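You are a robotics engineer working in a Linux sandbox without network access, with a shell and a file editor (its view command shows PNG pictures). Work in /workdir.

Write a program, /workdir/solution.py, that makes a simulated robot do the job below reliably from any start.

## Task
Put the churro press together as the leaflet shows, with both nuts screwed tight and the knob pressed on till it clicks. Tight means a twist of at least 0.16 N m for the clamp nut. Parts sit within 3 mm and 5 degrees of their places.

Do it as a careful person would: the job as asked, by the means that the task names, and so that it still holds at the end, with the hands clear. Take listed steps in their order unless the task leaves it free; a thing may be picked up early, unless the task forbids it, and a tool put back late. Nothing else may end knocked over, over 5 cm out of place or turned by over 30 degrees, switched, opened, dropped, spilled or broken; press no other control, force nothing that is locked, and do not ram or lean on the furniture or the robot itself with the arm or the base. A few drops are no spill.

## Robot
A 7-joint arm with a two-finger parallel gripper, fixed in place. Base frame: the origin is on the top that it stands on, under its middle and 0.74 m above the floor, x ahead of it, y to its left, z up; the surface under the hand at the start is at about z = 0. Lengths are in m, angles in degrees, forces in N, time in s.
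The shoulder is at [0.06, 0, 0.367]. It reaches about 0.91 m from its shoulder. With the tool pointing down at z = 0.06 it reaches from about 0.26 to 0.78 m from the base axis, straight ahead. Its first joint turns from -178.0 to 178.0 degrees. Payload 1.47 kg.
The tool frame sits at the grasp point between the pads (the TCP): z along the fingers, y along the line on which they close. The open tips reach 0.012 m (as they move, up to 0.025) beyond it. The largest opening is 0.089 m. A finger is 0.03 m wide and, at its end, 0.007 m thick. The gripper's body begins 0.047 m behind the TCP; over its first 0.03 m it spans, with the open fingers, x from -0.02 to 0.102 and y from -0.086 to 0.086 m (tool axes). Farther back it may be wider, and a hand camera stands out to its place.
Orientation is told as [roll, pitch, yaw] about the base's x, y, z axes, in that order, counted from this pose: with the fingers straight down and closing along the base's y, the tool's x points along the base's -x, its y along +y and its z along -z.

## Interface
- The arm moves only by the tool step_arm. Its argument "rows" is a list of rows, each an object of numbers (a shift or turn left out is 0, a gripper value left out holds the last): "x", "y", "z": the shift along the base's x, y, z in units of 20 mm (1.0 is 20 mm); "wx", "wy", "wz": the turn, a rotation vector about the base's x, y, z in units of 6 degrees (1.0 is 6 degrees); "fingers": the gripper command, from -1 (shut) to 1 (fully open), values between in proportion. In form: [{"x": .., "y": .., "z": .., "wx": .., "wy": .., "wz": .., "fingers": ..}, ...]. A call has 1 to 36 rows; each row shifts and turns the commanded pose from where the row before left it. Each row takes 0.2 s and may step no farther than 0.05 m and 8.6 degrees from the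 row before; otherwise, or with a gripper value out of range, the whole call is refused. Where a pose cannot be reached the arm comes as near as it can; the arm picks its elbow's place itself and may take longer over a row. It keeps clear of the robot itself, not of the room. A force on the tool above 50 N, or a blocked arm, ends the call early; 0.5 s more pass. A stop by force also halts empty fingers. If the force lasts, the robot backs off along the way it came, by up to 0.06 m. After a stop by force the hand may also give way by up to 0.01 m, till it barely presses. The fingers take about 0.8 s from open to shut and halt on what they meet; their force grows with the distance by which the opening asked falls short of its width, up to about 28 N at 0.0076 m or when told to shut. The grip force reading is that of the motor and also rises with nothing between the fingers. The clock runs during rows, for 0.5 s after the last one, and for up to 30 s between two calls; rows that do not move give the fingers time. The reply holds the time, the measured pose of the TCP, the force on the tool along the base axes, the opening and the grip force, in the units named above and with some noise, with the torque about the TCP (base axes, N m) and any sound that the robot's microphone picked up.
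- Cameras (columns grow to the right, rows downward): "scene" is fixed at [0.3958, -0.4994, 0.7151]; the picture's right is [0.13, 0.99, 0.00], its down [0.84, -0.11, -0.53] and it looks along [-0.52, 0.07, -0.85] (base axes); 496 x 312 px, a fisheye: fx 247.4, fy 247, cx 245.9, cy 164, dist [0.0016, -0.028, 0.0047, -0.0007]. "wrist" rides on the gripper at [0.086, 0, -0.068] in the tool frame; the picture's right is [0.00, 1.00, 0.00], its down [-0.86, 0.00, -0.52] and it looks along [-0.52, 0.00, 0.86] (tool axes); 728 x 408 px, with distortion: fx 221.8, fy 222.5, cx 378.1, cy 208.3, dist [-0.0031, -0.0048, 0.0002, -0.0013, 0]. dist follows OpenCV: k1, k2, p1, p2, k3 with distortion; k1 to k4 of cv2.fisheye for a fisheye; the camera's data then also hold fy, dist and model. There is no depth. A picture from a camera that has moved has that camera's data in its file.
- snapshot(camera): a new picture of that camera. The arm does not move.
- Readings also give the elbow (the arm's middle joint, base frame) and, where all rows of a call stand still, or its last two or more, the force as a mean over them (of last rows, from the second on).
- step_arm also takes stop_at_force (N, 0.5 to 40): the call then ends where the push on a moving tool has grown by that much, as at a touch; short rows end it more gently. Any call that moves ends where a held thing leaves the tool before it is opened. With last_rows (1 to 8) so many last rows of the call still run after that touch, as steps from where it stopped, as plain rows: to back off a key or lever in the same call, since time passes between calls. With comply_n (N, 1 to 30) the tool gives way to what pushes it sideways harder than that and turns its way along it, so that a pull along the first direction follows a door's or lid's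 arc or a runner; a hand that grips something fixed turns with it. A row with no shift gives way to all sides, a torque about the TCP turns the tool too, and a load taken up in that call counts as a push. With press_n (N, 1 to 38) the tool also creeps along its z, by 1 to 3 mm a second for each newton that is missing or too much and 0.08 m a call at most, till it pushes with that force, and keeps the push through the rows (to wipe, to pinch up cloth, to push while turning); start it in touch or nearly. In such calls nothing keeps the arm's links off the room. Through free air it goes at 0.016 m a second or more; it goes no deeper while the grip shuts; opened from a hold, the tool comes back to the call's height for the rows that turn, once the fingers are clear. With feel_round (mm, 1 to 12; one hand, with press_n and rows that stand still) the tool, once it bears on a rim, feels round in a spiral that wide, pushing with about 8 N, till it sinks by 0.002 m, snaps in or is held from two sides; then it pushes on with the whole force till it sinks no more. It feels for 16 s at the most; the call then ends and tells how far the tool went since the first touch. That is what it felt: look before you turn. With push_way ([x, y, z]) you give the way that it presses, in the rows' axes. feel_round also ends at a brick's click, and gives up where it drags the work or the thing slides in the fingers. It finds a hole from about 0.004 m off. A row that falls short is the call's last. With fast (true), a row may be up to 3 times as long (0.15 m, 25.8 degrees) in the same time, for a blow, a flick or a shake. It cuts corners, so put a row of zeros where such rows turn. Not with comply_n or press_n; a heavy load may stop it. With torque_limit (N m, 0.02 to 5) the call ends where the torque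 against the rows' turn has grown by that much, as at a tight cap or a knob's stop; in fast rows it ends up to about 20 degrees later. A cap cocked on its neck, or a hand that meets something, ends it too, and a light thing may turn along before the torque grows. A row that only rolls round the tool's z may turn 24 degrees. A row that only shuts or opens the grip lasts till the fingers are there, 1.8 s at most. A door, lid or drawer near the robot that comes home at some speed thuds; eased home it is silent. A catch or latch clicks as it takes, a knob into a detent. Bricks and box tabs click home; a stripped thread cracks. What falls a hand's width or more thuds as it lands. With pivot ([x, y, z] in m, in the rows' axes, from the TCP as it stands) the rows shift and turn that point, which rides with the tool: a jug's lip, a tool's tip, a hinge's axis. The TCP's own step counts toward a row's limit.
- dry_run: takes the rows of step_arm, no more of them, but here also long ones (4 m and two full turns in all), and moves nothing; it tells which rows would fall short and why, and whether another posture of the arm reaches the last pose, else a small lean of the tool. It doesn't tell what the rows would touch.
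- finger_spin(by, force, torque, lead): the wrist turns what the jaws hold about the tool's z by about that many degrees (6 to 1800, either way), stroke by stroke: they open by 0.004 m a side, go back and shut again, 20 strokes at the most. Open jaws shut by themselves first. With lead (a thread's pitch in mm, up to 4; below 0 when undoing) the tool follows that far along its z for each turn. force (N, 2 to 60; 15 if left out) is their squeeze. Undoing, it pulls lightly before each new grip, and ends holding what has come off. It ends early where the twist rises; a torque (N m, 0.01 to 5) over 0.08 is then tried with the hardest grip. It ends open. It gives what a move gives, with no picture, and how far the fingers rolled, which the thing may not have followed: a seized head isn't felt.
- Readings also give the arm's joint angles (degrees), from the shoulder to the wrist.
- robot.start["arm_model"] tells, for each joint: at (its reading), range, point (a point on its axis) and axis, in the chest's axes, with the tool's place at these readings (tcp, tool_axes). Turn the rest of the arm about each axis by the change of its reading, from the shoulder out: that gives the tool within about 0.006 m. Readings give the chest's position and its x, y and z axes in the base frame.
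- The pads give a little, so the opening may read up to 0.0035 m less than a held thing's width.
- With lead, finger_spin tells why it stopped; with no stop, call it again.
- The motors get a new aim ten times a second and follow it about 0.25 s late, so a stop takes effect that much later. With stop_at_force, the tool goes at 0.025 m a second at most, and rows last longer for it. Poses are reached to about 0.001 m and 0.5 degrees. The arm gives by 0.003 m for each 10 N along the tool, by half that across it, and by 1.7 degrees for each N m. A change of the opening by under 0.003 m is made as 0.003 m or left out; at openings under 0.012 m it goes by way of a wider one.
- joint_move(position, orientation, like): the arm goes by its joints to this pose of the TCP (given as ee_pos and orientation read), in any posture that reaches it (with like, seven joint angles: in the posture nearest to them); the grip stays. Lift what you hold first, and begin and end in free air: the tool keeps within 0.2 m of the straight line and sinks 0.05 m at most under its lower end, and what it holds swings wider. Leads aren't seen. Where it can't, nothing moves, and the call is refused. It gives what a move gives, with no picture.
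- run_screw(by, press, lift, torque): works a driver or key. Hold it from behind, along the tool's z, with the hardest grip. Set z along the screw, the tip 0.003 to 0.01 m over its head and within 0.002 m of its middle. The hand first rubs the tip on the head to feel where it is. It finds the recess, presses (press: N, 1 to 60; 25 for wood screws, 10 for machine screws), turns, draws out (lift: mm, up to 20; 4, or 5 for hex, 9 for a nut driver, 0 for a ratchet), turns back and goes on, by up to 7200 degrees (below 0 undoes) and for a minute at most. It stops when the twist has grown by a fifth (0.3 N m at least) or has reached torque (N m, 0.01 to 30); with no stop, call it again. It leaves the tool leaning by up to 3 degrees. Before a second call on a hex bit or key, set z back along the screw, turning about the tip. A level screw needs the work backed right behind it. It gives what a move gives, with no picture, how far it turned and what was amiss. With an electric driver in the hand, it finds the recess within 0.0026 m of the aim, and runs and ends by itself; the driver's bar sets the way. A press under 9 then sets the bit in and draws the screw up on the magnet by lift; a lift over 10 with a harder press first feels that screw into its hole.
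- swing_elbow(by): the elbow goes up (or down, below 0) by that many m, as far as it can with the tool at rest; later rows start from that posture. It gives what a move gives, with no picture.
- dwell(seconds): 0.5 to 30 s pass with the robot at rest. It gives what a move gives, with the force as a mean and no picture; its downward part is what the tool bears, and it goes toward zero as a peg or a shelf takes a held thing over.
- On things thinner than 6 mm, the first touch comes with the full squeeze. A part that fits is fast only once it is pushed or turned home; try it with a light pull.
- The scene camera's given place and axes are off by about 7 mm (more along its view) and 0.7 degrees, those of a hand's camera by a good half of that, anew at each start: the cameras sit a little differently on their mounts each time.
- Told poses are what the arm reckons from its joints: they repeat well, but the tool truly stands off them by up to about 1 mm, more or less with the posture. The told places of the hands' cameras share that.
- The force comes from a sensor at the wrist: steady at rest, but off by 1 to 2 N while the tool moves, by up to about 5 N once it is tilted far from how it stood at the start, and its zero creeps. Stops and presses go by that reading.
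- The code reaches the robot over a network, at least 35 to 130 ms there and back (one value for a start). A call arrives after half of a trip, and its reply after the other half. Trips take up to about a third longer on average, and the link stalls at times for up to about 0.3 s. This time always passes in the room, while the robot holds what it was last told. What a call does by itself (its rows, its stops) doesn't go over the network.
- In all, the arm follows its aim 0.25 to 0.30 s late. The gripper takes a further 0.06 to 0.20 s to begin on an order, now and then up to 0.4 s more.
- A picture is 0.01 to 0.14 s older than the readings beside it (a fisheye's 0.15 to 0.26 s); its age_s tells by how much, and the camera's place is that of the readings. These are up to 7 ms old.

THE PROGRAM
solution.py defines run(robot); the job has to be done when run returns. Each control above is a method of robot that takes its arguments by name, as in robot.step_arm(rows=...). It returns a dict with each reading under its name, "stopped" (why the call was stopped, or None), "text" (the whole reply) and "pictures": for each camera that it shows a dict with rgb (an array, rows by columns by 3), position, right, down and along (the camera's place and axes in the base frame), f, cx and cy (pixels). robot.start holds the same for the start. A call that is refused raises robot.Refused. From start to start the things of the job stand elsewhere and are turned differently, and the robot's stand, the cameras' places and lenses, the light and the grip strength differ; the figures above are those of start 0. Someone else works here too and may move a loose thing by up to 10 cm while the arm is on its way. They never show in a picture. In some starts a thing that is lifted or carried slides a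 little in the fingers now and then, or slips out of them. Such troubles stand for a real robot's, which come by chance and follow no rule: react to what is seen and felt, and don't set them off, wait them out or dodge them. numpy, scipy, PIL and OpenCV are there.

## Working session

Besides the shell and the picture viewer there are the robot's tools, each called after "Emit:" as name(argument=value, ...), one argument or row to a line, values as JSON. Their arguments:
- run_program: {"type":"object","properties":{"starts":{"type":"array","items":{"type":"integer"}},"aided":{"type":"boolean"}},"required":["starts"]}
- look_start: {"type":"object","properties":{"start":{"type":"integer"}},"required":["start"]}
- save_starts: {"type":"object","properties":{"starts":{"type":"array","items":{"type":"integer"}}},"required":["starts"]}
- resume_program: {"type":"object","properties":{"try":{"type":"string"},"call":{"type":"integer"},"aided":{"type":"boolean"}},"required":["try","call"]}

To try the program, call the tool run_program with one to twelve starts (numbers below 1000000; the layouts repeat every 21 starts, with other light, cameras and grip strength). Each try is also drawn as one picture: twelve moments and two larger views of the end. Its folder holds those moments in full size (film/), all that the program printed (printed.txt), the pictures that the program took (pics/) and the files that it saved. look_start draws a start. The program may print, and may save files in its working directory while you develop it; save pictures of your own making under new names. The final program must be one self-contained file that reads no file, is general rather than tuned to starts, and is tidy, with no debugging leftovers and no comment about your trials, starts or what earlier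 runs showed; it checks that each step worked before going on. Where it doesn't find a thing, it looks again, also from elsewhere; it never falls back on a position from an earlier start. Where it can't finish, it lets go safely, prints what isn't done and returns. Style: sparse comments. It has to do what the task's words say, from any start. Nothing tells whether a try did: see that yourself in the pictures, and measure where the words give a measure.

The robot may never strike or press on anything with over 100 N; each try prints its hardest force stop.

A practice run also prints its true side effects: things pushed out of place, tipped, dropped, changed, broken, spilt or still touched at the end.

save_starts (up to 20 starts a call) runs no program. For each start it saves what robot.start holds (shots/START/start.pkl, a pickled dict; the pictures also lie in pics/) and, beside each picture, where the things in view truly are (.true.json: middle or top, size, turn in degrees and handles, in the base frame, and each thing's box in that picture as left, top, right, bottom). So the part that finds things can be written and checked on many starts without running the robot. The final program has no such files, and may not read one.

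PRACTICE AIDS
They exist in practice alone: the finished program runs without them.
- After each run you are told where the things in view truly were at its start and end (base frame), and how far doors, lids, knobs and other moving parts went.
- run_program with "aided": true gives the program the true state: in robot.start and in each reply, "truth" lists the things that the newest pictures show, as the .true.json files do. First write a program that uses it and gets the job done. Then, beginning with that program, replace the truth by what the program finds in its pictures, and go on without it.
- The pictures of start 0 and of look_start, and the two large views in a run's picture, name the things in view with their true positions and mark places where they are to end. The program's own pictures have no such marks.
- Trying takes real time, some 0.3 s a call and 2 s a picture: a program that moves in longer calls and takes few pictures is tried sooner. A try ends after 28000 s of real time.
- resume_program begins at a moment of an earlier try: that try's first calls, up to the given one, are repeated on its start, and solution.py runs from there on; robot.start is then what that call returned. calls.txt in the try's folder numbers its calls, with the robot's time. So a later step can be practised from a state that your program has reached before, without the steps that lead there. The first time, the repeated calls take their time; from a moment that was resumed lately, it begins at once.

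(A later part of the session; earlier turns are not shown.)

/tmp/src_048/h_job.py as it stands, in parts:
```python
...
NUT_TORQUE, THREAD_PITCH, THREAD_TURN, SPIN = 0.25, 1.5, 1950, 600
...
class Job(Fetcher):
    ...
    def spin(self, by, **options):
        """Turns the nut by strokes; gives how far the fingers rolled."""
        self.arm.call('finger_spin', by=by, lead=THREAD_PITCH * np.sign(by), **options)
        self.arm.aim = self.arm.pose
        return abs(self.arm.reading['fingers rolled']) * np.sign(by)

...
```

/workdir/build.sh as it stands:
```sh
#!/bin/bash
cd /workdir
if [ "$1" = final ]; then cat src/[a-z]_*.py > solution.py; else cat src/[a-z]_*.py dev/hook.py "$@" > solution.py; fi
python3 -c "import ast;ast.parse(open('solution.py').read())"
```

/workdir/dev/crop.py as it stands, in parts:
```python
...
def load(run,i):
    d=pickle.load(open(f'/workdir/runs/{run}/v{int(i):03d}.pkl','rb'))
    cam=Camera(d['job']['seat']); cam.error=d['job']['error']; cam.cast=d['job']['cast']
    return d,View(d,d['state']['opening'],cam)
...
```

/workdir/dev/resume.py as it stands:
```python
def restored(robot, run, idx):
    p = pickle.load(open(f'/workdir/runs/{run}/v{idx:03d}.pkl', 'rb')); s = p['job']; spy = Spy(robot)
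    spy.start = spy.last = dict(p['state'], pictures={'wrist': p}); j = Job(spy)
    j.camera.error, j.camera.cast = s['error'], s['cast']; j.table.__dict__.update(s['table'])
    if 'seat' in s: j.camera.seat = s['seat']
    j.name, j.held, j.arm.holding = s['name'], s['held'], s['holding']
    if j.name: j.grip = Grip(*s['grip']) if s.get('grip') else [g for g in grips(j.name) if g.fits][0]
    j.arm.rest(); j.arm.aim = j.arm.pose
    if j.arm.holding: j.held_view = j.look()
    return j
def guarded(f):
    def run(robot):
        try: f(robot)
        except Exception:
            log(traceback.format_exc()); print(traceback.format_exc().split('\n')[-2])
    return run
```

```bash
cd /workdir && n=$(grep -n '#392 ' runs/048_start258/log.txt | head -1 | cut -d: -f1); tail -n +$n runs/048_start258/log.txt | cut -c1-330 | head -60; python3 dev/story.py 048_start258 nut | head -40; cat dev/story.py
```

```text
   #392 step_ 1 t 682.1 [0.2987, 0.1546, 0.2956] [0.0, 0.2, -147.1] F [0.1, -0.2, 0.1] M [0.03, -0.01, 0.0] op 0.0428 0.1 J [39, -36, -5, 154, -4, 62, 3] 
   #393 step_ 8 6 t 684.3 [0.2985, 0.1544, 0.2664] [0.0, 0.1, -147.1] F [0.3, -0.4, 0.5] M [0.07, 0.03, 0.01] op 0.0428 0.0 J [38, -34, -5, 158, -4, 56, 3] 
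   #394 finge 600 1.5 15 0.25 t 705.0 [0.3006, 0.1594, 0.2805] [-0.2, 0.0, -147.6] F [-0.3, 0.0, 0.9] M [0.03, -0.04, 0.01] op 0.0 22.5 J [34, -34, -1, 155, 0, 59, 2] ['fingers rolled: 180.0', 'strokes: 2', 'stopped: the grip shut on nothing']
   #395 step_ 1 t 706.4 [0.3004, 0.1593, 0.2804] [-0.2, -0.1, -147.6] F [-0.2, -0.2, 0.4] M [0.05, -0.05, 0.0] op 0.0428 0.1 J [34, -34, -1, 155, 0, 59, 2] 
   #396 step_ 5 t 708.0 [0.2997, 0.1589, 0.33] [-0.2, 0.0, -147.6] F [-0.2, -0.2, 0.0] M [0.03, -0.05, 0.0] op 0.0428 0.1 J [34, -37, -1, 149, 0, 68, 1] 
   #397 step_ 5 t 709.7 [0.335, 0.1826, 0.4198] [-0.2, -0.1, -147.6] F [-0.3, -0.4, 0.1] M [0.07, -0.06, 0.01] op 0.0428 0.1 J [34, -29, 0, 129, 0, 80, 1] 
   #398 step_ 1 t 711.1 [0.3349, 0.1825, 0.4197] [-0.2, -0.1, -147.6] F [-0.4, -0.4, 0.1] M [0.07, -0.07, 0.01] op 0.0888 0.0 J [34, -29, 0, 129, 0, 80, 1] 
   #399 step_ 5 t 712.8 [0.2981, 0.1548, 0.2954] [-0.2, 0.2, -147.1] F [-0.4, -0.2, 0.4] M [0.04, -0.08, 0.0] op 0.0888 0.1 J [34, -36, -1, 154, -1, 62, 1] 
   #400 step_ 2 6 t 713.8 [0.2983, 0.1549, 0.2957] [-0.1, 0.2, -147.1] F [-0.3, -0.2, 0.4] M [0.04, -0.06, 0.0] op 0.0888 0.0 J [34, -36, -1, 154, -1, 62, 1] 
   #401 step_ 1 t 715.3 [0.2982, 0.1549, 0.2956] [-0.1, 0.2, -147.1] F [-0.4, -0.2, 0.5] M [0.05, -0.07, 0.0] op 0.0428 0.1 J [34, -36, -1, 154, -1, 62, 1] 
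   #402 step_ 8 6 t 717.5 [0.2985, 0.1556, 0.2665] [-0.3, 0.2, -147.1] F [-1.3, -0.1, 3.5] M [0.13, 0.02, 0.03] op 0.0432 0.4 J [34, -34, -1, 158, -1, 56, 1] 
   #403 finge 600 1.5 15 0.25 t 753.1 [0.3041, 0.1555, 0.2793] [-0.2, 0.0, -26.4] F [-0.4, -0.5, 0.0] M [0.08, -0.07, 0.01] op 0.0 22.8 J [68, -40, -33, 154, -24, 63, -101] ['fingers rolled: 210.0', 'strokes: 4', 'stopped: the grip shut on nothing']
   #404 step_ 1 t 754.5 [0.3041, 0.1555, 0.2793] [-0.2, 0.0, -26.4] F [-0.3, -0.6, 0.1] M [0.1, -0.06, 0.01] op 0.0432 0.1 J [68, -40, -33, 154, -24, 63, -101] 
   #405 step_ 5 t 756.2 [0.3037, 0.1552, 0.329] [-0.2, 0.0, -26.3] F [-0.2, -0.3, -0.1] M [0.06, -0.04, 0.01] op 0.0432 0.2 J [68, -43, -30, 148, -21, 72, -101] 
   #406 step_ 5 t 757.8 [0.3384, 0.1778, 0.4195] [-0.3, 0.0, -26.4] F [-0.6, -0.6, 0.3] M [0.1, -0.11, 0.01] op 0.0432 0.3 J [72, -34, -30, 128, -16, 83, -104] 
   #407 step_ 1 t 759.3 [0.3379, 0.1776, 0.4192] [-0.2, -0.1, -26.4] F [-0.2, -0.5, 0.2] M [0.09, -0.05, 0.01] op 0.0888 0.1 J [72, -35, -29, 128, -16, 83, -104] 
   #408 joint t 760.9 [0.338, 0.1775, 0.4198] [-0.2, -0.1, -26.3] F [-0.4, -0.4, 0.2] M [0.07, -0.07, 0.01] op 0.0888 0.0 J [33, -29, 0, 129, 0, 80, -121] 
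   #409 step_ 14 t 764.4 [0.3034, 0.1579, 0.311] [0.0, 0.0, -132.2] F [-0.3, -0.4, 0.1] M [0.08, -0.06, 0.01] op 0.0888 0.0 J [12, -38, 18, 151, 12, 66, -26] 
   #410 joint t 765.7 [0.3042, 0.1569, 0.3106] [0.0, 0.0, -132.1] F [0.0, -0.3, 0.1] M [0.05, -0.02, 0.01] op 0.0888 0.0 J [32, -36, 1, 151, 0, 64, -16] 
   #411 step_ 3 t 766.9 [0.2986, 0.1544, 0.2949] [0.0, -0.1, -147.1] F [-0.2, -0.6, 0.2] M [0.1, -0.04, 0.01] op 0.0888 0.0 J [29, -36, 4, 154, 3, 62, -2] 
   #412 step_ 2 6 t 767.9 [0.2987, 0.1545, 0.2951] [0.0, -0.1, -147.0] F [-0.3, -0.5, 0.2] M [0.09, -0.06, 0.01] op 0.0888 0.1 J [29, -36, 4, 154, 3, 62, -2] 
   #413 step_ 1 t 769.4 [0.2987, 0.1545, 0.2951] [0.0, -0.1, -147.0] F [-0.1, -0.5, 0.2] M [0.09, -0.03, 0.01] op 0.0428 0.1 J [29, -36, 4, 154, 3, 62, -2] 
   #414 step_ 8 6 t 771.6 [0.2987, 0.1546, 0.2648] [0.0, -0.1, -147.0] F [-0.2, -0.5, 0.2] M [0.08, -0.05, 0.01] op 0.0428 0.0 J [29, -34, 4, 158, 3, 56, -2] 
   #415 finge 600 1.5 15 0.25 t 796.4 [0.2986, 0.1539, 0.2625] [0.1, 0.2, -147.6] F [-0.1, -0.9, 0.3] M [0.1, -0.03, 0.01] op 0.0076 27.7 J [42, -34, -9, 158, -6, 56, 6] ['heard: thud', 'fingers rolled: 180.0', 'strokes: 2', 'stopped: the grip shut on nothing']
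   #416 step_ 1 t 797.6 [0.2986, 0.1539, 0.2625] [0.1, 0.2, -147.6] F [-0.1, -0.4, 0.4] M [0.07, -0.03, 0.01] op 0.0432 0.0 J [42, -34, -9, 158, -6, 56, 6] 
   #417 step_ 5 t 799.2 [0.2978, 0.1535, 0.3127] [0.1, 0.2, -147.6] F [-0.3, -0.7, 0.1] M [0.11, -0.05, 0.0] op 0.0432 0.1 J [42, -38, -8, 152, -5, 66, 5] 
   #418 step_ 6 t 801.1 [0.3379, 0.1788, 0.4197] [0.1, -0.1, -147.6] F [-0.4, -0.5, 0.3] M [0.09, -0.08, 0.01] op 0.0432 0.1 J [42, -29, -7, 129, -3, 80, 4] 
   #419 step_ 1 t 802.5 [0.3379, 0.1787, 0.4199] [0.1, 0.0, -147.6] F [-0.5, -0.5, 0.3] M [0.09, -0.09, 0.01] op 0.0884 0.1 J [42, -29, -7, 129, -3, 80, 4] 
   #420 step_ 5 t 804.2 [0.299, 0.1544, 0.2943] [0.1, -0.3, -147.1] F [-0.4, -0.4, 0.3] M [0.07, -0.06, 0.01] op 0.0884 0.1 J [41, -36, -8, 154, -5, 62, 5] 
   #421 step_ 2 6 t 805.2 [0.299, 0.1544, 0.2943] [0.1, -0.2, -147.1] F [-0.4, -0.4, 0.0] M [0.08, -0.07, 0.01] op 0.0884 0.1 J [41, -36, -8, 154, -5, 62, 5] 
   #422 step_ 1 t 806.7 [0.299, 0.1544, 0.2942] [0.1, -0.3, -147.1] F [-0.5, -0.4, 0.3] M [0.09, -0.09, 0.01] op 0.0424 0.1 J [41, -36, -8, 154, -5, 62, 5] 
   #423 step_ 8 6 t 808.9 [0.2987, 0.1544, 0.2642] [0.1, -0.3, -147.1] F [-0.4, -0.3, 0.3] M [0.05, -0.08, 0.01] op 0.0424 0.1 J [41, -34, -8, 158, -5, 56, 5] 
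   #424 finge 600 1.5 15 0.25 t 848.4 [0.2956, 0.152, 0.264] [-0.2, 0.0, 152.9] F [-0.5, -0.3, 0.4] M [0.06, -0.08, 0.0] op 0.0144 0.1 J [18, -36, 14, 158, 10, 57, 52] ['fingers rolled: 600.0', 'strokes: 5']
   #425 step_ 1 t 849.7 [0.2956, 0.1521, 0.264] [-0.2, 0.0, 152.9] F [-0.4, -0.4, 0.4] M [0.07, -0.07, 0.0] op 0.0432 0.0 J [18, -36, 14, 158, 10, 57, 52] 
   #426 step_ 2 6 t 850.7 [0.2992, 0.1547, 0.2615] [-0.2, 0.0, 152.9] F [-0.2, -0.6, 0.6] M [0.11, -0.05, 0.01] op 0.0432 0.0 J [18, -34, 14, 158, 10, 56, 52] 
   #427 finge 600 1.5 15 0.25 t 893.0 [0.2957, 0.1519, 0.261] [0.1, -0.2, 92.7] F [-0.3, -0.5, 0.1] M [0.1, -0.04, 0.01] op 0.0144 0.0 J [10, -37, 23, 158, 16, 57, 106] ['fingers rolled: 600.0', 'strokes: 5']
   #428 step_ 1 t 894.4 [0.2957, 0.1519, 0.261] [0.1, -0.2, 92.7] F [-0.3, -0.7, 0.2] M [0.12, -0.04, 0.01] op 0.0432 0.1 J [10, -37, 23, 158, 16, 57, 106] 
   #429 step_ 2 6 t 895.4 [0.2984, 0.154, 0.2588] [0.3, 0.5, 92.7] F [-0.3, -0.5, 0.6] M [0.08, -0.06, 0.01] op 0.0432 0.1 J [9, -35, 24, 158, 16, 57, 107] 
   #430 finge 600 1.5 15 0.25 t 933.8 [0.2956, 0.1518, 0.2588] [0.4, 0.6, 33.1] F [-0.2, -0.7, 0.3] M [0.12, -0.04, 0.01] op 0.0144 0.1 J [-10, -43, 41, 157, 30, 63, 154] ['fingers rolled: 600.0', 'strokes: 4']
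   #431 step_ 1 t 935.0 [0.2956, 0.1518, 0.2587] [0.4, 0.6, 33.1] F [-0.2, -0.7, 0.3] M [0.12, -0.04, 0.01] op 0.0432 0.0 J [-10, -43, 41, 157, 30, 63, 154] 
   #432 step_ 2 6 t 936.1 [0.2982, 0.1545, 0.2588] [-0.1, 0.2, 33.1] F [-0.3, -0.7, 0.3] M [0.11, -0.06, 0.01] op 0.0432 0.0 J [-10, -43, 42, 157, 31, 62, 154] 
   #433 finge 600 1.5 15 0.25 t 986.3 [0.2955, 0.1515, 0.2592] [0.4, 0.3, 152.8] F [-0.5, -0.5, 0.5] M [0.07, -0.09, 0.01] op 0.0144 0.1 J [19, -35, 14, 159, 9, 56, 53] ['fingers rolled: 600.0', 'strokes: 5']
   #434 step_ 1 t 987.7 [0.2955, 0.1515, 0.2592] [0.4, 0.3, 152.8] F [-0.4, -0.5, 0.7] M [0.08, -0.08, 0.01] op 0.0432 0.0 J [19, -35, 14, 159, 9, 56, 53] 
   #435 step_ 2 6 t 989.0 [0.2985, 0.1553, 0.259] [0.1, 0.2, 152.6] F [-0.2, -0.2, 0.5] M [0.06, -0.05, 0.02] op 0.0432 0.1 J [19, -34, 14, 158, 9, 55, 53] 
   #436 finge 600 1.5 15 0.25 t 1031.6 [0.2953, 0.1508, 0.2588] [0.2, 0.1, 92.3] F [-0.1, -0.7, 0.2] M [0.12, -0.03, 0.01] op 0.0144 0.0 J [12, -36, 20, 159, 14, 57, 109] ['fingers rolled: 600.0', 'strokes: 5']
   #437 step_ 1 t 1032.8 [0.2953, 0.1509, 0.2587] [0.2, 0.1, 92.3] F [-0.3, -0.8, 0.3] M [0.14, -0.05, 0.01] op 0.0432 0.0 J [12, -36, 20, 159, 14, 57, 109] 
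   #438 step_ 2 6 t 1033.9 [0.2983, 0.1544, 0.2588] [0.3, 0.1, 92.3] F [-0.2, -0.6, 0.3] M [0.11, -0.03, 0.01] op 0.0432 0.0 J [12, -35, 21, 158, 14, 56, 109] 
   #439 finge 600 1.5 15 0.25 t 1082.6 [0.2946, 0.1514, 0.2599] [0.1, -0.6, 42.0] F [-0.4, -0.6, 0.1] M [0.11, -0.06, 0.01] op 0.014 0.0 J [-7, -44, 38, 158, 30, 62, 146] ['fingers rolled: 600.0', 'strokes: 6']
   #440 step_ 1 t 1083.9 [0.2946, 0.1514, 0.2599] [0.1, -0.6, 42.0] F [-0.4, -0.7, 0.0] M [0.12, -0.06, 0.0] op 0.0432 0.1 J [-7, -44, 38, 158, 30, 62, 146] 
   #441 step_ 2 6 t 1085.0 [0.2991, 0.1539, 0.2583] [0.2, -0.1, 42.0] F [-0.6, -0.7, 0.1] M [0.11, -0.1, 0.01] op 0.0432 0.0 J [-8, -42, 39, 157, 29, 61, 146] 
   #442 finge 600 1.5 15 0.25 t 1131.7 [0.2944, 0.151, 0.257] [0.2, -0.5, 66.9] F [-0.4, -0.6, 0.5] M [0.1, -0.06, 0.0] op 0.034 0.1 J [4, -39, 29, 159, 21, 58, 128] ['fingers rolled: 296.0', 'strokes: 4', 'stopped: it turns too hard, or the strokes slip, at about 0.13 N m']
   #443 step_ 1 t 1132.8 [0.2944, 0.151, 0.2569] [0.2, -0.5, 66.9] F [-0.5, -0.7, 0.5] M [0.11, -0.08, 0.01] op 0.0432 0.0 J [4, -39, 29, 159, 21, 58, 128] 
   #444 step_ 5 t 1134.4 [0.2943, 0.1509, 0.3071] [0.2, -0.6, 66.9] F [-0.7, -0.5, 0.5] M [0.08, -0.11, 0.0] op 0.0432 0.1 J [3, -43, 26, 153, 19, 68, 128] 
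   #445 step_ 6 t 1136.2 [0.3371, 0.1795, 0.4197] [0.0, 0.1, 66.9] F [-0.5, -0.8, 0.5] M [0.12, -0.09, 0.0] op 0.0432 0.1 J [-2, -33, 26, 128, 14, 82, 132] 
   #446 step_ 1 t 1137.7 [0.337, 0.1794, 0.4196] [-0.1, 0.0, 66.9] F [-0.5, -0.8, 0.4] M [0.14, -0.09, 0.0] op 0.0884 0.1 J [-2, -33, 26, 128, 14, 82, 132] 
   #447 joint t 1139.2 [0.3372, 0.1787, 0.4195] [-0.1, 0.1, 66.9] F [-0.7, -0.5, 0.5] M [0.09, -0.1, 0.0] op 0.0884 0.1 J [34, -29, -1, 129, -1, 80, 146] 
   #448 step_ 14 t 1142.7 [0.3094, 0.1608, 0.3231] [0.0, 0.2, 174.5] F [-0.6, -0.7, 0.4] M [0.11, -0.09, 0.0] op 0.0884 0.1 J [56, -37, -20, 148, -13, 68, 50] 
   #449 joint t 1144.0 [0.3094, 0.1607, 0.3234] [0.0, 0.2, 174.3] F [-0.6, -0.5, 0.4] M [0.1, -0.09, 0.0] op 0.0884 0.1 J [32, -35, 1, 149, 0, 66, 38] 
   #450 step_ 6 t 1145.9 [0.2992, 0.1545, 0.2887] [0.1, 0.0, -147.2] F [-0.4, -0.8, 0.5] M [0.13, -0.06, 0.0] op 0.0884 0.1 J [40, -36, -6, 155, -4, 61, 4] 
   #451 step_ 2 6 t 1146.9 [0.2993, 0.1544, 0.2889] [0.1, 0.0, -147.2] F [-0.5, -0.6, 0.5] M [0.09, -0.08, 0.01] op 0.0884 0.2 J [40, -36, -6, 155, -4, 61, 4] 
      v000 [([0.34, 0.416, 0.008], -174.0, 0), ([0.448, -0.074, 0.008], 78.0, 0)]
      v005 [([0.448, -0.074, 0.008], 78.0, 0)]
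      v007 [([0.34, 0.416, 0.008], -174.0, 0), ([0.448, -0.074, 0.008], 78.0, 0)]
< locate <417.1 536.9 0.0 h144.6 t0.0>
< close_on True <0.0 -26.2 32.5 h-179.8 t179.9>
      v013 [([0.448, -0.074, 0.008], 78.0, 0)]
< verify True
      v016 [([0.34, 0.416, 0.008], -174.0, 0), ([0.448, -0.074, 0.008], 78.0, 0)]
< locate <113.5 476.1 0.0 h118.8 t0.0>
      v018 [([0.448, -0.074, 0.008], 78.0, 0)]
< close_on True <0.1 23.3 27.3 h180.0 t179.9>
      v019 [([0.34, 0.416, 0.008], -174.0, 0), ([0.448, -0.074, 0.008], 78.0, 0)]
      v020 [([0.448, -0.074, 0.008], 78.0, 0)]
< verify True
      v022 [([0.34, 0.416, 0.008], -174.0, 0), ([0.448, -0.074, 0.008], 78.0, 0)]
< locate <245.4 458.9 0.0 h-0.0 t0.0>
< close_on True <-1.3 0.3 46.4 h-112.6 t179.7>
< verify True
      v029 [([0.448, -0.074, 0.008], 78.0, 0)]
< locate <301.4 605.4 0.0 h-0.0 t0.0>
< close_on True <0.4 0.4 47.5 h-111.6 t179.8>
      v031 [([0.34, 0.416, 0.008], -174.0, 0), ([0.448, -0.074, 0.008], 78.0, 0)]
< verify True
      v033 [([0.448, -0.074, 0.008], 78.0, 0)]
< locate <293.4 698.8 0.0 h-0.0 t0.0>
< close_on True <-7.0 0.3 25.5 h-108.7 t169.6>
> set_down
< spot_for_held (<289.6 631.9 26.4 h-110.0 t169.6> ((<293.8 700.0 72.1 h-108.4 t170.0> <293.8 700.0 100.0 h-10
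      v036 [([0.34, 0.416, 0.008], -174.0, 0), ([0.448, -0.074, 0.008], 78.0, 0)]
      v037 [([0.448, -0.074, 0.008], 78.0, 0)]
< locate <289.1 631.1 0.0 h-1.8 t0.0>
< close_on True <-0.0 0.3 23.7 h-107.9 t179.5>
      v039 [([0.34, 0.416, 0.008], -174.0, 0), ([0.448, -0.074, 0.008], 78.0, 0)]
< verify True
      v041 [([0.448, -0.074, 0.008], 78.0, 0)]
< locate <181.3 -190.1 0.0 h-0.0 t0.0>
< close_on True <20.2 0.6 104.8 h123.4 t170.1>
> set_down
< spot_for_held (<219.9 -227.5 106.7 h125.4 t170.1> ((<180.6 -189.0 151.3 h123.0 t170.0> <180.6 -189.0 181.3 h
< locate <220.7 -229.2 0.0 h2.6 t0.0>
import sys,re,pickle
run,name=sys.argv[1],sys.argv[2]
for l in open(f'/workdir/runs/{run}/log.txt'):
    l=l.rstrip()
    if m:=re.search(r'picture v(\d+)',l):
        d=pickle.load(open(f'/workdir/runs/{run}/v{m.group(1)}.pkl','rb'))
        ts=[(t['centre'],t['yaw'],t['tilt']) for t in d.get('truth') or [] if name in t['name']]
        if ts!=globals().get('last'): print('      v'+m.group(1),ts)
        last=ts
    elif re.match(r'< (locate|close_on|hover_over None|spot_for|search|drag|verify)|! |> drag|> set_down',l) or 'left the tool' in l or 'thud' in l or 'leant' in l: print(l[:int(sys.argv[3]) if len(sys.argv)>3 else 110])
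```

```bash
cd /workdir && for r in 044_start237 042_start216; do ls -d runs/*start${r#*start}; grep -E 'finge ' runs/*start${r#*start}/log.txt | cut -c1-300 | head -12; done; sed -n '/#383/,/#386/p' runs/048_start258/calls.txt | head; head -c 1500 runs/048_start258/calls.txt; python3 - <<'E'
import pickle
for i in range(63,82):
    try: d=pickle.load(open(f'/workdir/runs/048_start258/v{i:03d}.pkl','rb'))
    except: break
    print(i,[(t['centre'],t['yaw'],t['tilt']) for t in d['truth'] if 'nut' in t['name'] or 'stand' in t['name']])
E
```

```text
runs/044_start237
runs/047_start237
runs/044_start237/log.txt:   #530 finge 600 1.5 15 0.25 t 930.0 [0.299, 0.1545, 0.2641] [-0.3, -0.2, 49.6] F [-0.1, -0.2, 0.3] M [0.02, -0.01, 0.0] op 0.0476 0.1 J [-5, -41, 37, 157, 27, 61, 141] ['fingers rolled: 600.0', 'strokes: 4']
runs/044_start237/log.txt:   #533 finge 600 1.5 15 0.25 t 985.0 [0.299, 0.1547, 0.2626] [0.9, 0.3, 169.2] F [-0.4, -0.3, 0.0] M [0.03, -0.04, 0.0] op 0.0476 0.0 J [27, -33, 7, 158, 3, 56, 41] ['fingers rolled: 600.0', 'strokes: 5']
runs/044_start237/log.txt:   #536 finge 600 1.5 15 0.25 t 1028.2 [0.2989, 0.1543, 0.2606] [-0.4, -0.2, 109.2] F [-0.2, -0.7, 0.0] M [0.09, -0.02, 0.0] op 0.0476 0.1 J [8, -37, 25, 158, 18, 57, 89] ['fingers rolled: 600.0', 'strokes: 5']
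runs/044_start237/log.txt:   #539 finge 600 1.5 15 0.25 t 1069.8 [0.2996, 0.1544, 0.2581] [-0.3, -0.5, 172.7] F [-0.1, -0.4, 0.0] M [0.04, -0.01, -0.01] op 0.0468 0.0 J [35, -33, -2, 158, -1, 54, 40] ['fingers rolled: 337.0', 'strokes: 4', 'stopped: the twist at the wrist rose to the torque asked fo
runs/044_start237/log.txt:   #542 finge 600 1.5 15 0.25 t 1083.9 [0.2993, 0.1545, 0.2578] [0.1, 0.1, 169.5] F [0.1, -0.5, 0.1] M [0.07, 0.03, -0.01] op 0.0447 0.1 J [33, -33, 0, 158, 0, 54, 44] ['fingers rolled: 1.0', 'strokes: 2', 'stopped: the twist at the wrist rose to the torque asked for']
runs/044_start237/log.txt:   #571 finge 600 1.5 15 0.25 t 1161.8 [0.304, 0.3105, 0.2649] [-0.2, -0.1, 67.3] F [-0.1, -0.1, -0.1] M [0.0, 0.0, 0.0] op 0.0476 0.0 J [15, -12, 36, 138, 9, 52, 158] ['fingers rolled: 600.0', 'strokes: 4']
runs/044_start237/log.txt:   #574 finge 600 1.5 15 0.25 t 1213.4 [0.3042, 0.3103, 0.2629] [-0.2, -0.6, -173.2] F [-0.1, -0.4, -0.1] M [0.05, 0.0, 0.0] op 0.0473 0.0 J [25, -10, 26, 138, 6, 52, 40] ['fingers rolled: 600.0', 'strokes: 5']
runs/044_start237/log.txt:   #577 finge 600 1.5 15 0.25 t 1256.5 [0.304, 0.3106, 0.2593] [0.0, -0.4, 126.6] F [0.0, -0.5, -0.2] M [0.07, 0.02, -0.01] op 0.0473 0.1 J [18, -11, 33, 139, 8, 51, 99] ['fingers rolled: 600.0', 'strokes: 5']
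runs/044_start237/log.txt:   #580 finge 600 1.5 15 0.25 t 1294.6 [0.3039, 0.3104, 0.258] [0.0, -0.2, -173.6] F [-0.1, -0.3, 0.0] M [0.04, 0.0, 0.0] op 0.0468 0.1 J [24, -10, 27, 139, 6, 50, 41] ['fingers rolled: 349.0', 'strokes: 4', 'stopped: the twist at the wrist rose to the torque asked for']
runs/044_start237/log.txt:   #583 finge 600 1.5 15 0.25 t 1308.7 [0.3048, 0.3103, 0.2581] [0.0, -0.2, -175.6] F [-0.3, -0.3, 0.0] M [0.02, -0.03, -0.02] op 0.0447 0.1 J [24, -10, 28, 138, 6, 51, 43] ['fingers rolled: 1.0', 'strokes: 2', 'stopped: the twist at the wrist rose to the torque asked for']
runs/042_start216
   #378 finge 600 1.5 15 0.25 t 660.0 [0.2985, 0.1543, 0.2662] [-0.3, -0.5, 49.7] F [0.0, 0.8, 0.0] M [-0.11, 0.02, 0.0] op 0.0475 0.1 J [-3, -41, 34, 157, 25, 60, 142] ['fingers rolled: 600.0', 'strokes: 4']
   #381 finge 600 1.5 15 0.25 t 714.3 [0.2982, 0.1545, 0.2629] [-0.2, -0.6, 169.5] F [0.4, 0.5, 0.0] M [-0.09, 0.08, 0.0] op 0.0475 0.2 J [25, -34, 7, 158, 6, 56, 39] ['fingers rolled: 600.0', 'strokes: 5']
   #384 finge 600 1.5 15 0.25 t 760.0 [0.2987, 0.1542, 0.2604] [-0.3, 0.1, 108.9] F [0.0, 0.6, -0.2] M [-0.09, 0.02, -0.01] op 0.0475 0.1 J [17, -35, 15, 158, 10, 55, 95] ['fingers rolled: 600.0', 'strokes: 5']
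   #387 finge 600 1.5 15 0.25 t 809.3 [0.2988, 0.1543, 0.2578] [-0.4, -1.0, 125.1] F [0.1, 0.2, -0.1] M [-0.04, 0.03, 0.01] op 0.0471 0.0 J [12, -35, 20, 158, 15, 56, 75] ['fingers rolled: 556.0', 'strokes: 5', 'stopped: the twist at the wrist rose to the torque asked for']
   #390 finge 600 1.5 15 0.25 t 822.9 [0.2994, 0.1537, 0.2578] [0.0, 0.0, 121.5] F [0.4, 0.0, 0.1] M [0.01, 0.07, 0.01] op 0.0452 0.0 J [11, -35, 22, 158, 15, 56, 79] ['fingers rolled: 1.0', 'strokes: 2', 'stopped: the twist at the wrist rose to the torque asked for']
   #423 finge 600 1.5 15 0.25 t 905.3 [0.3039, 0.3104, 0.2682] [0.3, 0.0, 67.4] F [0.3, 0.6, -0.3] M [-0.11, 0.06, 0.0] op 0.0479 0.1 J [15, -12, 36, 138, 9, 53, 157] ['fingers rolled: 600.0', 'strokes: 4']
   #426 finge 600 1.5 15 0.25 t 956.0 [0.3039, 0.3108, 0.2637] [0.6, 0.7, -173.2] F [0.0, 1.0, -0.6] M [-0.17, 0.0, -0.01] op 0.0479 0.0 J [25, -11, 27, 138, 5, 51, 41] ['fingers rolled: 600.0', 'strokes: 5']
   #429 finge 600 1.5 15 0.25 t 998.7 [0.3034, 0.3103, 0.2619] [-0.6, -0.2, 126.9] F [0.3, 0.7, -0.2] M [-0.12, 0.05, 0.0] op 0.0475 0.1 J [18, -12, 33, 139, 8, 50, 98] ['fingers rolled: 600.0', 'strokes: 5']
   #432 finge 600 1.5 15 0.25 t 1048.4 [0.3035, 0.3104, 0.2579] [-0.4, -0.3, 127.2] F [0.4, 0.8, 0.0] M [-0.15, 0.07, 0.0] op 0.0475 0.0 J [18, -11, 34, 139, 8, 50, 98] ['fingers rolled: 550.0', 'strokes: 5', 'stopped: the twist at the wrist rose to the torque asked for']
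   #435 finge 600 1.5 15 0.25 t 1062.3 [0.3045, 0.3094, 0.2607] [0.2, -0.2, 126.8] F [0.7, 1.0, -0.1] M [-0.17, 0.12, 0.0] op 0.0456 0.0 J [17, -11, 34, 138, 8, 51, 98] ['fingers rolled: 1.0', 'strokes: 2', 'stopped: the twist at the wrist rose to the torque asked for']
1 0.8 s step_arm
2 2.0 s step_arm
3 5.5 s joint_move
4 7.2 s step_arm
5 8.3 s joint_move
6 9.6 s step_arm
7 9.7 s snapshot
8 11.8 s step_arm
9 12.8 s step_arm
10 12.9 s snapshot
11 14.8 s step_arm
12 15.9 s joint_move
13 17.2 s step_arm
14 17.3 s snapshot
15 19.5 s step_arm
16 20.6 s step_arm
17 20.7 s snapshot
18 23.0 s step_arm
19 24.2 s joint_move
20 25.2 s step_arm
21 25.3 s snapshot
22 27.2 s step_arm
23 28.4 s step_arm
24 28.8 s snapshot
25 30.8 s step_arm
26 32.0 s joint_move
27 33.1 s step_arm
28 33.3 s snapshot
29 51.6 s step_arm
30 52.9 s joint_move
31 54.5 s step_arm
32 55.7 s joint_move
33 57.4 s step_arm
34 58.6 s joint_move
35 60.1 s step_arm
36 61.1 s joint_move
37 62.2 s step_arm
38 62.3 s snapshot
39 65.4 s step_arm
40 66.4 s step_arm
41 66.5 s snapshot
42 70.0 s step_arm
43 71.4 s joint_move
44 72.5 s step_arm
45 72.6 s snapshot
46 85.2 s dry_run
47 88.0 s step_arm
48 88.2 s snapshot
49 90.0 s step_arm
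50 98.4 s step_arm
51 98.5 s snapshot
52 99.6 s step_arm
53 102.9 s step_arm
54 104.1 s step_arm
55 104.2 s snapshot
56 105.9 s step_arm
57 106.1 s dry_run
58 109.5 s step_arm
59 112.6 s step_arm
60 114.5 s step_arm
61 125.4 s step_arm
62 125.5 s snapshot
63 127.0 s step_arm
64 130.4 s step_arm
65 130.5 s snapshot
66 131.4 s step_arm
67 132.5 s step_arm
68 133.7 s step_arm
69 135.0 s step_arm
70 136.4 s step_arm
71 137.7 s step_arm
72 137.8 s snapshot
73 138.0 s dry_run
74 141.1 s step_arm
75 142.9 s step_arm
76 144.0 s joint_move
77 144.1 s snapshot
78 145.9 63 [([0.302, 0.233, 0.122], -92.0, 0), ([0.34, 0.416, 0.008], -174.0, 0), ([0.448, -0.074, 0.008], 78.0, 0)]
64 [([0.302, 0.233, 0.122], -92.0, 0), ([0.34, 0.416, 0.008], -174.0, 0), ([0.448, -0.074, 0.008], 78.0, 0)]
65 [([0.302, 0.233, 0.122], -92.0, 0), ([0.342, 0.415, 0.008], -174.0, 1), ([0.448, -0.074, 0.008], 78.0, 0)]
66 [([0.302, 0.233, 0.122], -92.0, 0), ([0.28, 0.47, 0.008], -165.0, 0), ([0.448, -0.074, 0.008], 78.0, 0)]
67 [([0.302, 0.233, 0.122], -92.0, 0), ([0.28, 0.47, 0.008], -165.0, 0), ([0.448, -0.074, 0.008], 78.0, 0)]
68 [([0.302, 0.233, 0.122], -92.0, 0), ([0.28, 0.47, 0.008], -165.0, 1), ([0.448, -0.074, 0.008], 78.0, 0)]
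69 [([0.302, 0.233, 0.122], -92.0, 0), ([0.3, 0.154, 0.277], -121.0, 1), ([0.448, -0.074, 0.008], 78.0, 0)]
70 [([0.302, 0.233, 0.122], -92.0, 0), ([0.3, 0.155, 0.252], -121.0, 1), ([0.448, -0.074, 0.008], 78.0, 0)]
71 [([0.302, 0.233, 0.122], -92.0, 0), ([0.299, 0.157, 0.252], -121.0, 1), ([0.448, -0.074, 0.008], 78.0, 0)]
72 [([0.302, 0.233, 0.122], -92.0, 0), ([0.3, 0.153, 0.252], -121.0, 1), ([0.448, -0.074, 0.008], 78.0, 0)]
73 [([0.302, 0.233, 0.122], -92.0, 0), ([0.301, 0.155, 0.252], -121.0, 1), ([0.448, -0.074, 0.008], 78.0, 0)]
74 [([0.302, 0.233, 0.122], -92.0, 0), ([0.299, 0.155, 0.248], -122.0, 0), ([0.448, -0.074, 0.008], 78.0, 0)]
75 [([0.297, 0.229, 0.122], -92.0, 0), ([0.448, -0.074, 0.008], 78.0, 0)]
76 [([0.297, 0.229, 0.122], -92.0, 0), ([0.448, -0.074, 0.008], 78.0, 0)]
77 [([0.297, 0.229, 0.122], -92.0, 0), ([0.448, -0.074, 0.008], 78.0, 0)]
78 [([0.297, 0.229, 0.122], -92.0, 0), ([0.448, -0.074, 0.008], 78.0, 0)]
79 [([0.297, 0.229, 0.122], -92.0, 0), ([0.448, -0.074, 0.008], 78.0, 0)]
80 [([0.297, 0.229, 0.122], -92.0, 0), ([0.448, -0.074, 0.008], 78.0, 0)]
81 [([0.297, 0.229, 0.122], -92.0, 0), ([0.448, -0.074, 0.008], 78.0, 0)]
```

View /workdir/runs/048_start258/film.png

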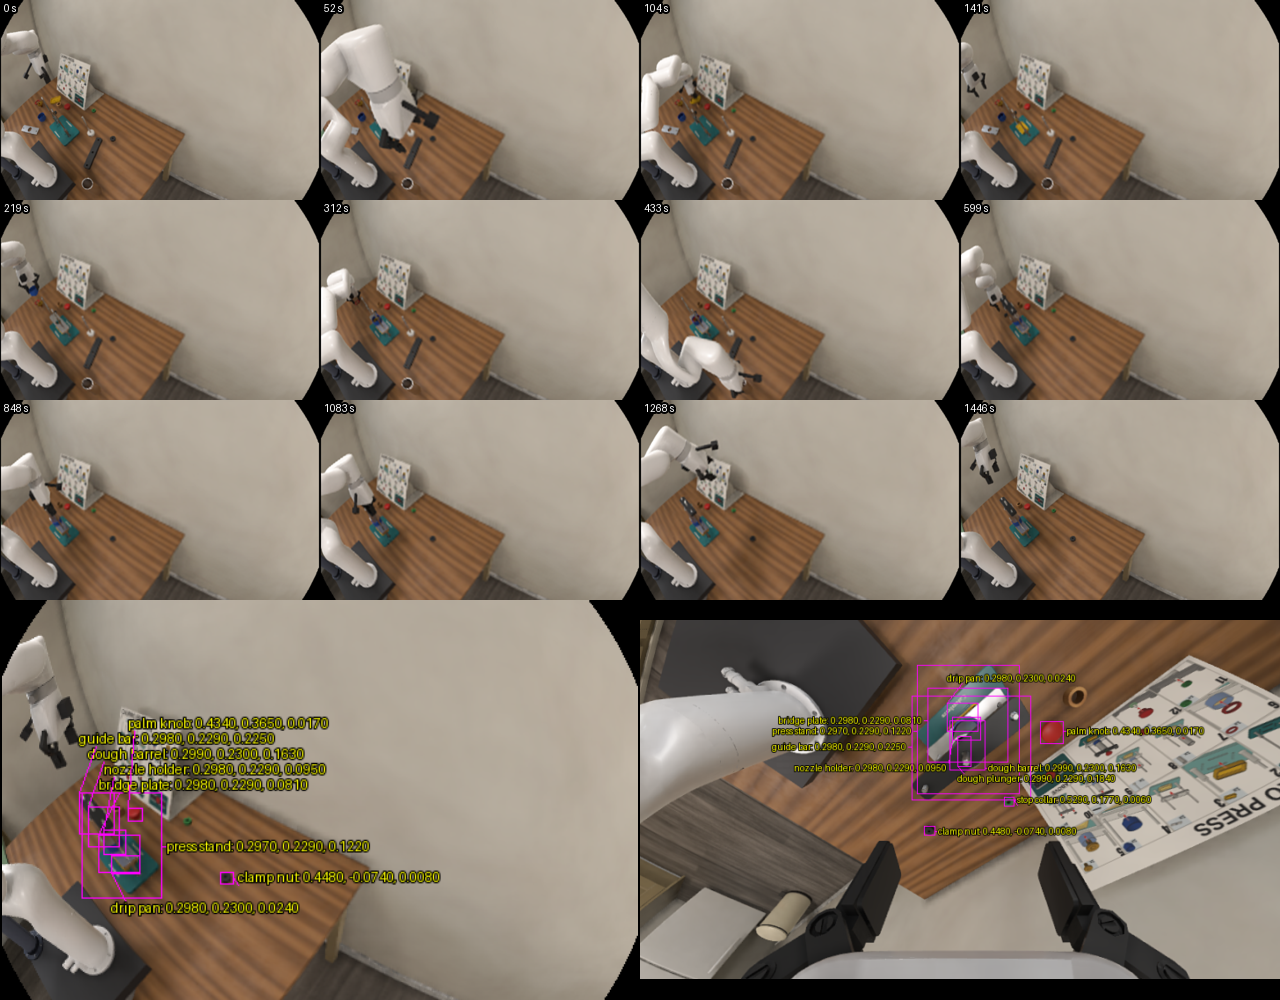

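```bash
cd /workdir && cat > dev/t_n258.py <<'E'
def tr(j, tag):
    o = j.arm.robot.snapshot(camera='wrist')
    print(tag, j.arm.reading['ee_pos'], j.arm.reading['orientation'], j.arm.reading['ft_force'], j.arm.reading['moment'], j.arm.opening, [(t['centre'], t['yaw'], t['tilt']) for t in o['truth'] if ('nut' in t['name'] and t['centre'][1] > 0) or 'stand' in t['name']], j.arm.reading['text'].split('\n')[-1][:80])
@guarded
def run(robot):
    j = restored(robot, '048_start258', 74); arm = j.arm; arm.holding = False
    tr(j, 'start')
    for i in range(6):
        j.spin(45, force=15, torque=NUT_TORQUE); tr(j, 'spin')
E
./build.sh dev/resume.py dev/t_n258.py; grep -h -B1 -A12 '> screw_down' runs/04[48]_start2*/log.txt | grep -E 'finge' | head -0; for f in runs/04[248]_start*/log.txt; do awk -v f=$f '/> put_in .* nut/{on=1;n=0} on&&/> lower/{n++} on&&/step_.*2\.5 t/{last=$0} /> screw_down/&&on{on=0; match(last,/F \[[^]]*\]/); a=substr(last,RSTART,RLENGTH); match(last,/t [0-9.]+ \[[^]]*\]/); b=substr(last,RSTART,RLENGTH); getline; match($0,/op [0-9.]+/); print substr(f,6,12), n, b, a, substr($0,RSTART,RLENGTH), ($0~/stopped/?"STOP":"")}' $f; done
```

```text
042_start211 1 t 619.0 [0.3551, -0.0278, 0.2695] F [0.8, -0.7, 1.0] op 0.0481 
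042_start211 1 t 937.7 [0.4605, 0.0873, 0.2668] F [-1.2, -0.3, 0.3] op 0.0475 
042_start214 1 t 663.1 [0.5483, 0.1004, 0.2694] F [-2.8, -0.8, -0.4] op 0.048 
042_start214 3 t 954.4 [0.4654, 0.2324, 0.2681] F [-1.4, -0.2, 0.1] op 0.0468 
042_start215 4 t 695.3 [0.3043, -0.2384, 0.2688] F [0.3, 0.3, -0.2] op 0.0449 
042_start215 1 t 960.6 [0.3047, -0.0825, 0.2674] F [0.4, -1.9, 0.2] op 0.0468 
042_start216 1 t 626.8 [0.2988, 0.1535, 0.2681] F [0.7, 0.4, 0.0] op 0.0475 
042_start216 1 t 874.2 [0.3043, 0.31, 0.2687] F [2.6, 0.9, -2.9] op 0.0479 
042_start217 1 t 701.9 [0.3309, 0.0795, 0.2684] F [0.6, 0.3, 0.6] op 0.0469 
042_start217 3 t 941.8 [0.181, 0.118, 0.268] F [0.4, 0.7, 0.0] op 0.0449 
042_start218 4 t 657.9 [0.2904, -0.4286, 0.2675] F [1.2, -1.4, 0.6] op 0.0455 
042_start218 1 t 938.9 [0.2774, -0.2725, 0.2692] F [1.7, -2.6, 0.5] op 0.0455 
042_start219 2 t 637.0 [0.5627, -0.1899, 0.2667] F [0.5, 0.4, -0.1] op 0.0468 
042_start219 1 t 910.4 [0.4572, -0.0756, 0.2671] F [-0.3, 0.2, -0.1] op 0.045 
042_start220 1 t 599.1 [0.2995, -0.1208, 0.2676] F [-0.9, -2.0, -0.4] op 0.0448 
042_start220 3 t 855.3 [0.2829, 0.0345, 0.2696] F [-0.6, 0.3, -0.6] op 0.0448 
042_start221 1 t 559.2 [0.3011, 0.1353, 0.2685] F [0.1, 0.1, 0.0] op 0.0447 
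042_start221 1 t 793.8 [0.2766, 0.2906, 0.2684] F [-0.5, 1.3, 1.3] op 0.0447 
042_start222 3 t 773.8 [0.3839, 0.0407, 0.2678] F [1.2, 0.0, -0.4] op 0.0476 
042_start222 1 t 1039.2 [0.5057, 0.1396, 0.268] F [-0.1, -0.1, 0.7] op 0.0448 
042_start223 1 t 619.1 [0.5334, -0.1724, 0.2697] F [0.7, -0.5, -0.2] op 0.0448 
042_start223 1 t 876.0 [0.4036, -0.0864, 0.2709] F [1.0, 0.2, -0.1] op 0.0473 
042_start224 1 t 597.2 [0.2582, -0.2123, 0.2692] F [0.6, -0.4, 0.4] op 0.0468 
042_start224 1 t 824.4 [0.2774, -0.0567, 0.2685] F [0.7, 1.6, 1.5] op 0.0481 
044_start235 3 t 657.8 [0.5472, 0.0997, 0.2686] F [1.2, 0.6, 0.3] op 0.0448 
044_start235 1 t 945.2 [0.4651, 0.2325, 0.2672] F [3.5, 0.9, 0.6] op 0.0468 
044_start236 1 t 699.5 [0.3061, -0.2374, 0.2687] F [0.0, -0.3, -0.5] op 0.0469 
044_start236 1 t 965.0 [0.3047, -0.0824, 0.2675] F [-0.1, 0.0, -0.2] op 0.0455 
044_start237 1 t 897.1 [0.299, 0.1535, 0.267] F [-0.1, -0.1, 0.3] op 0.0476 
044_start237 1 t 1130.4 [0.3044, 0.3101, 0.267] F [0.1, -0.4, 0.1] op 0.0476 
044_start238 1 t 589.8 [0.3317, 0.0809, 0.2674] F [2.8, 1.3, 0.7] op 0.0448 
044_start238 1 t 876.5 [0.1808, 0.1195, 0.2685] F [-0.1, 1.2, 0.5] op 0.0467 
044_start239 1 t 810.4 [0.2904, -0.4284, 0.2674] F [-0.3, -0.1, 0.4] op 0.0448 
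044_start239 1 t 1080.8 [0.2775, -0.273, 0.2686] F [0.5, 0.1, 0.4] op 0.0448 
044_start240 1 t 1007.4 [0.5616, -0.1898, 0.2645] F [0.3, -0.6, 0.3] op 0.0448 
044_start241 3 t 581.2 [0.2988, -0.1216, 0.2706] F [0.9, 0.5, 0.6] op 0.0448 
044_start241 1 t 899.9 [0.2829, 0.034, 0.2687] F [0.4, 0.1, 0.6] op 0.0448 
044_start243 1 t 656.1 [0.3838, 0.0424, 0.2679] F [0.4, 0.6, 0.3] op 0.046 
044_start243 1 t 912.3 [0.5058, 0.1402, 0.2659] F [0.5, 0.1, 0.8] op 0.0448 
044_start244 1 t 695.1 [0.5343, -0.172, 0.2667] F [0.2, -0.4, 0.3] op 0.0472 
044_start244 1 t 953.4 [0.4035, -0.0871, 0.2675] F [-0.8, -2.3, -0.4] op 0.0468 
044_start245 2 t 696.6 [0.2584, -0.212, 0.2668] F [-1.5, -0.7, 0.4] op 0.048 
044_start245 6 t 945.4 [0.277, -0.0572, 0.2686] F [-0.7, -0.2, 1.6] op 0.0468 
044_start246 3 t 613.9 [0.2013, -0.1916, 0.2684] F [0.8, -0.9, -0.6] op 0.046 
044_start246 1 t 913.5 [0.2409, -0.0414, 0.2683] F [1.2, -1.2, -0.2] op 0.0473 
048_start247 1 t 652.0 [0.2481, -0.3361, 0.269] F [0.1, -1.0, -0.5] op 0.0449 
048_start247 1 t 882.5 [0.393, -0.2732, 0.2674] F [-0.1, -0.3, -0.1] op 0.0476 
048_start248 1 t 579.3 [0.5574, -0.1968, 0.2676] F [0.4, 0.5, 0.5] op 0.0477 
048_start248 1 t 803.3 [0.4491, -0.0848, 0.269] F [-0.3, -0.2, 0.1] op 0.0477 
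048_start249 1 t 570.1 [0.4877, -0.1513, 0.2677] F [0.4, 0.1, 0.2] op 0.0481 
048_start249 1 t 861.1 [0.5891, -0.0334, 0.2673] F [0.1, -0.2, 0.2] op 0.0476 
048_start250 1 t 595.5 [0.2715, -0.3875, 0.2668] F [1.9, -0.4, -0.6] op 0.0476 
048_start250 1 t 863.5 [0.4082, -0.3122, 0.2683] F [5.0, -1.2, -2.2] op 0.048 
048_start251 5 t 684.2 [0.2931, -0.2568, 0.2643] F [0.5, -0.4, 0.4] op 0.0444 
048_start251 6 t 936.2 [0.2847, -0.0989, 0.2684] F [-0.4, -0.5, 0.3] op 0.0448 
048_start252 1 t 652.2 [0.2487, -0.4393, 0.2668] F [0.7, -1.5, 0.0] op 0.0448 
048_start252 4 t 961.0 [0.3062, -0.2934, 0.267] F [0.2, 1.8, 0.2] op 0.0448 
048_start253 1 t 607.9 [0.3549, -0.0281, 0.2685] F [-0.2, 0.3, 0.5] op 0.048 
048_start253 1 t 888.0 [0.4607, 0.0871, 0.2682] F [0.1, 0.1, 0.6] op 0.048 
048_start254 6 t 576.6 [0.5589, -0.0983, 0.2675] F [-0.3, -0.4, 0.1] op 0.0447 
048_start254 4 t 822.8 [0.445, 0.0093, 0.2683] F [0.1, -1.0, -0.2] op 0.0447 
048_start256 1 t 662.9 [0.5474, 0.1003, 0.2668] F [1.5, -0.9, 1.1] op 0.0479 
048_start256 3 t 941.0 [0.4648, 0.232, 0.268] F [-1.4, 2.1, 1.6] op 0.0456 
048_start257 1 t 570.0 [0.3044, -0.2384, 0.269] F [0.3, 0.1, 1.3] op 0.0467 
048_start257 2 t 839.5 [0.3058, -0.0813, 0.2675] F [0.1, -0.2, 1.0] op 0.0467 
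048_start258 5 t 648.3 [0.299, 0.1544, 0.2673] F [2.6, 1.3, -1.4] op 0.0168 STOP
```

Emit:
resume_program(
  try="048_start258",
  call=384,
  aided=true,
)

```text
start 258: the program ran to its end; ended at 687 s after 15 calls; force stops 0; side effects: none; picture: runs/049_start258/film.png
truly, at the start (base frame, m): press stand middle [0.302, 0.233, 0.122], turned -92.0 degrees; drip pan middle [0.417, 0.537, 0.009], turned 145.0 degrees; bridge plate middle [0.113, 0.475, 0.006], turned -61.0 degrees; nozzle holder middle [0.245, 0.459, 0.022], turned -51.0 degrees; star nozzle middle [0.301, 0.605, 0.019], turned 2.0 degrees; seal ring middle [0.293, 0.698, 0.004], turned -33.0 degrees; dough barrel middle [0.181, -0.19, 0.055], turned 46.0 degrees; dough plunger middle [0.4, 0.059, 0.076], turned 58.0 degrees; guide bar middle [0.319, -0.043, 0.007], turned -159.0 degrees; stop collar middle [0.529, 0.177, 0.006], turned -64.0 degrees; clamp nut middle [0.34, 0.416, 0.008], turned -174.0 degrees; clamp nut middle [0.448, -0.074, 0.008], turned 78.0 degrees; palm knob middle [0.434, 0.365, 0.017], turned -67.0 degrees; nozzle rest middle [0.405, 0.44, 0.016], turned 90.0 degrees; churro press leaflet middle [0.589, 0.448, 0.133], turned -90.0 degrees
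truly, at the end (base frame, m): press stand middle [0.302, 0.233, 0.122], turned -92.0 degrees; drip pan middle [0.303, 0.233, 0.024], turned 88.0 degrees; bridge plate middle [0.302, 0.232, 0.081], turned -92.0 degrees; nozzle holder middle [0.302, 0.233, 0.095], turned -79.0 degrees; star nozzle middle [0.293, 0.607, 0.019], turned 2.0 degrees; seal ring middle [0.293, 0.698, 0.004], turned -33.0 degrees; dough barrel middle [0.22, -0.228, 0.055], turned 46.0 degrees; dough plunger middle [0.303, 0.233, 0.167], turned 88.0 degrees; guide bar middle [0.302, 0.233, 0.124], turned -92.0 degrees; stop collar middle [0.529, 0.177, 0.006], turned -64.0 degrees; clamp nut middle [0.299, 0.155, 0.247], turned -31.0 degrees; clamp nut middle [0.448, -0.074, 0.008], turned 78.0 degrees; palm knob middle [0.434, 0.365, 0.017], turned -67.0 degrees; nozzle rest middle [0.405, 0.44, 0.016], turned 90.0 degrees; churro press leaflet middle [0.589, 0.448, 0.133], turned -90.0 degrees
start [0.2989, 0.1543, 0.2702] [0.0, 0.3, -71.0] [-0.2, 1.9, -0.2] [0.16, 0.01, 0.01] 0.0316 [([0.302, 0.233, 0.122], -92.0, 0), ([0.299, 0.154, 0.251], -121.0, 1)] chest axes: [[1.0, 0.0, 0.0], [0.0, 1.0, 0.0], [0.0, 0.0, 1.0]]
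spin [0.2988, 0.1538, 0.2695] [0.0, 0.4, -116.2] [0.1, -0.2, 0.1] [0.04, -0.01, 0.0] 0.0476 [([0.302, 0.233, 0.122], -92.0, 0), ([0.299, 0.155, 0.248], -166.0, 0)] strokes: 1
spin [0.2987, 0.1541, 0.2694] [0.0, 0.1, -161.3] [0.4, -0.2, 0.0] [0.05, 0.03, 0.01] 0.0476 [([0.302, 0.233, 0.122], -92.0, 0), ([0.299, 0.155, 0.248], 149.0, 0)] strokes: 1
spin [0.2985, 0.1545, 0.2692] [-0.1, 0.0, 153.9] [0.0, -0.4, 0.0] [0.08, -0.01, 0.01] 0.0476 [([0.302, 0.233, 0.122], -92.0, 0), ([0.299, 0.155, 0.247], 104.0, 0)] strokes: 1
spin [0.2982, 0.1544, 0.2689] [-0.2, -0.1, 108.7] [-0.2, -0.3, 0.1] [0.05, -0.04, 0.0] 0.0476 [([0.302, 0.233, 0.122], -92.0, 0), ([0.299, 0.155, 0.247], 59.0, 0)] strokes: 1
spin [0.2991, 0.1548, 0.2693] [-0.3, -0.2, 64.0] [0.2, -0.2, -0.1] [0.04, 0.01, 0.01] 0.0476 [([0.302, 0.233, 0.122], -92.0, 0), ([0.299, 0.155, 0.247], 14.0, 0)] strokes: 1
spin [0.2992, 0.1548, 0.2691] [-0.2, -0.2, 57.9] [0.0, -0.2, 0.2] [0.04, -0.02, 0.01] 0.048 [([0.302, 0.233, 0.122], -92.0, 0), ([0.299, 0.155, 0.247], -31.0, 0)] strokes: 2
```

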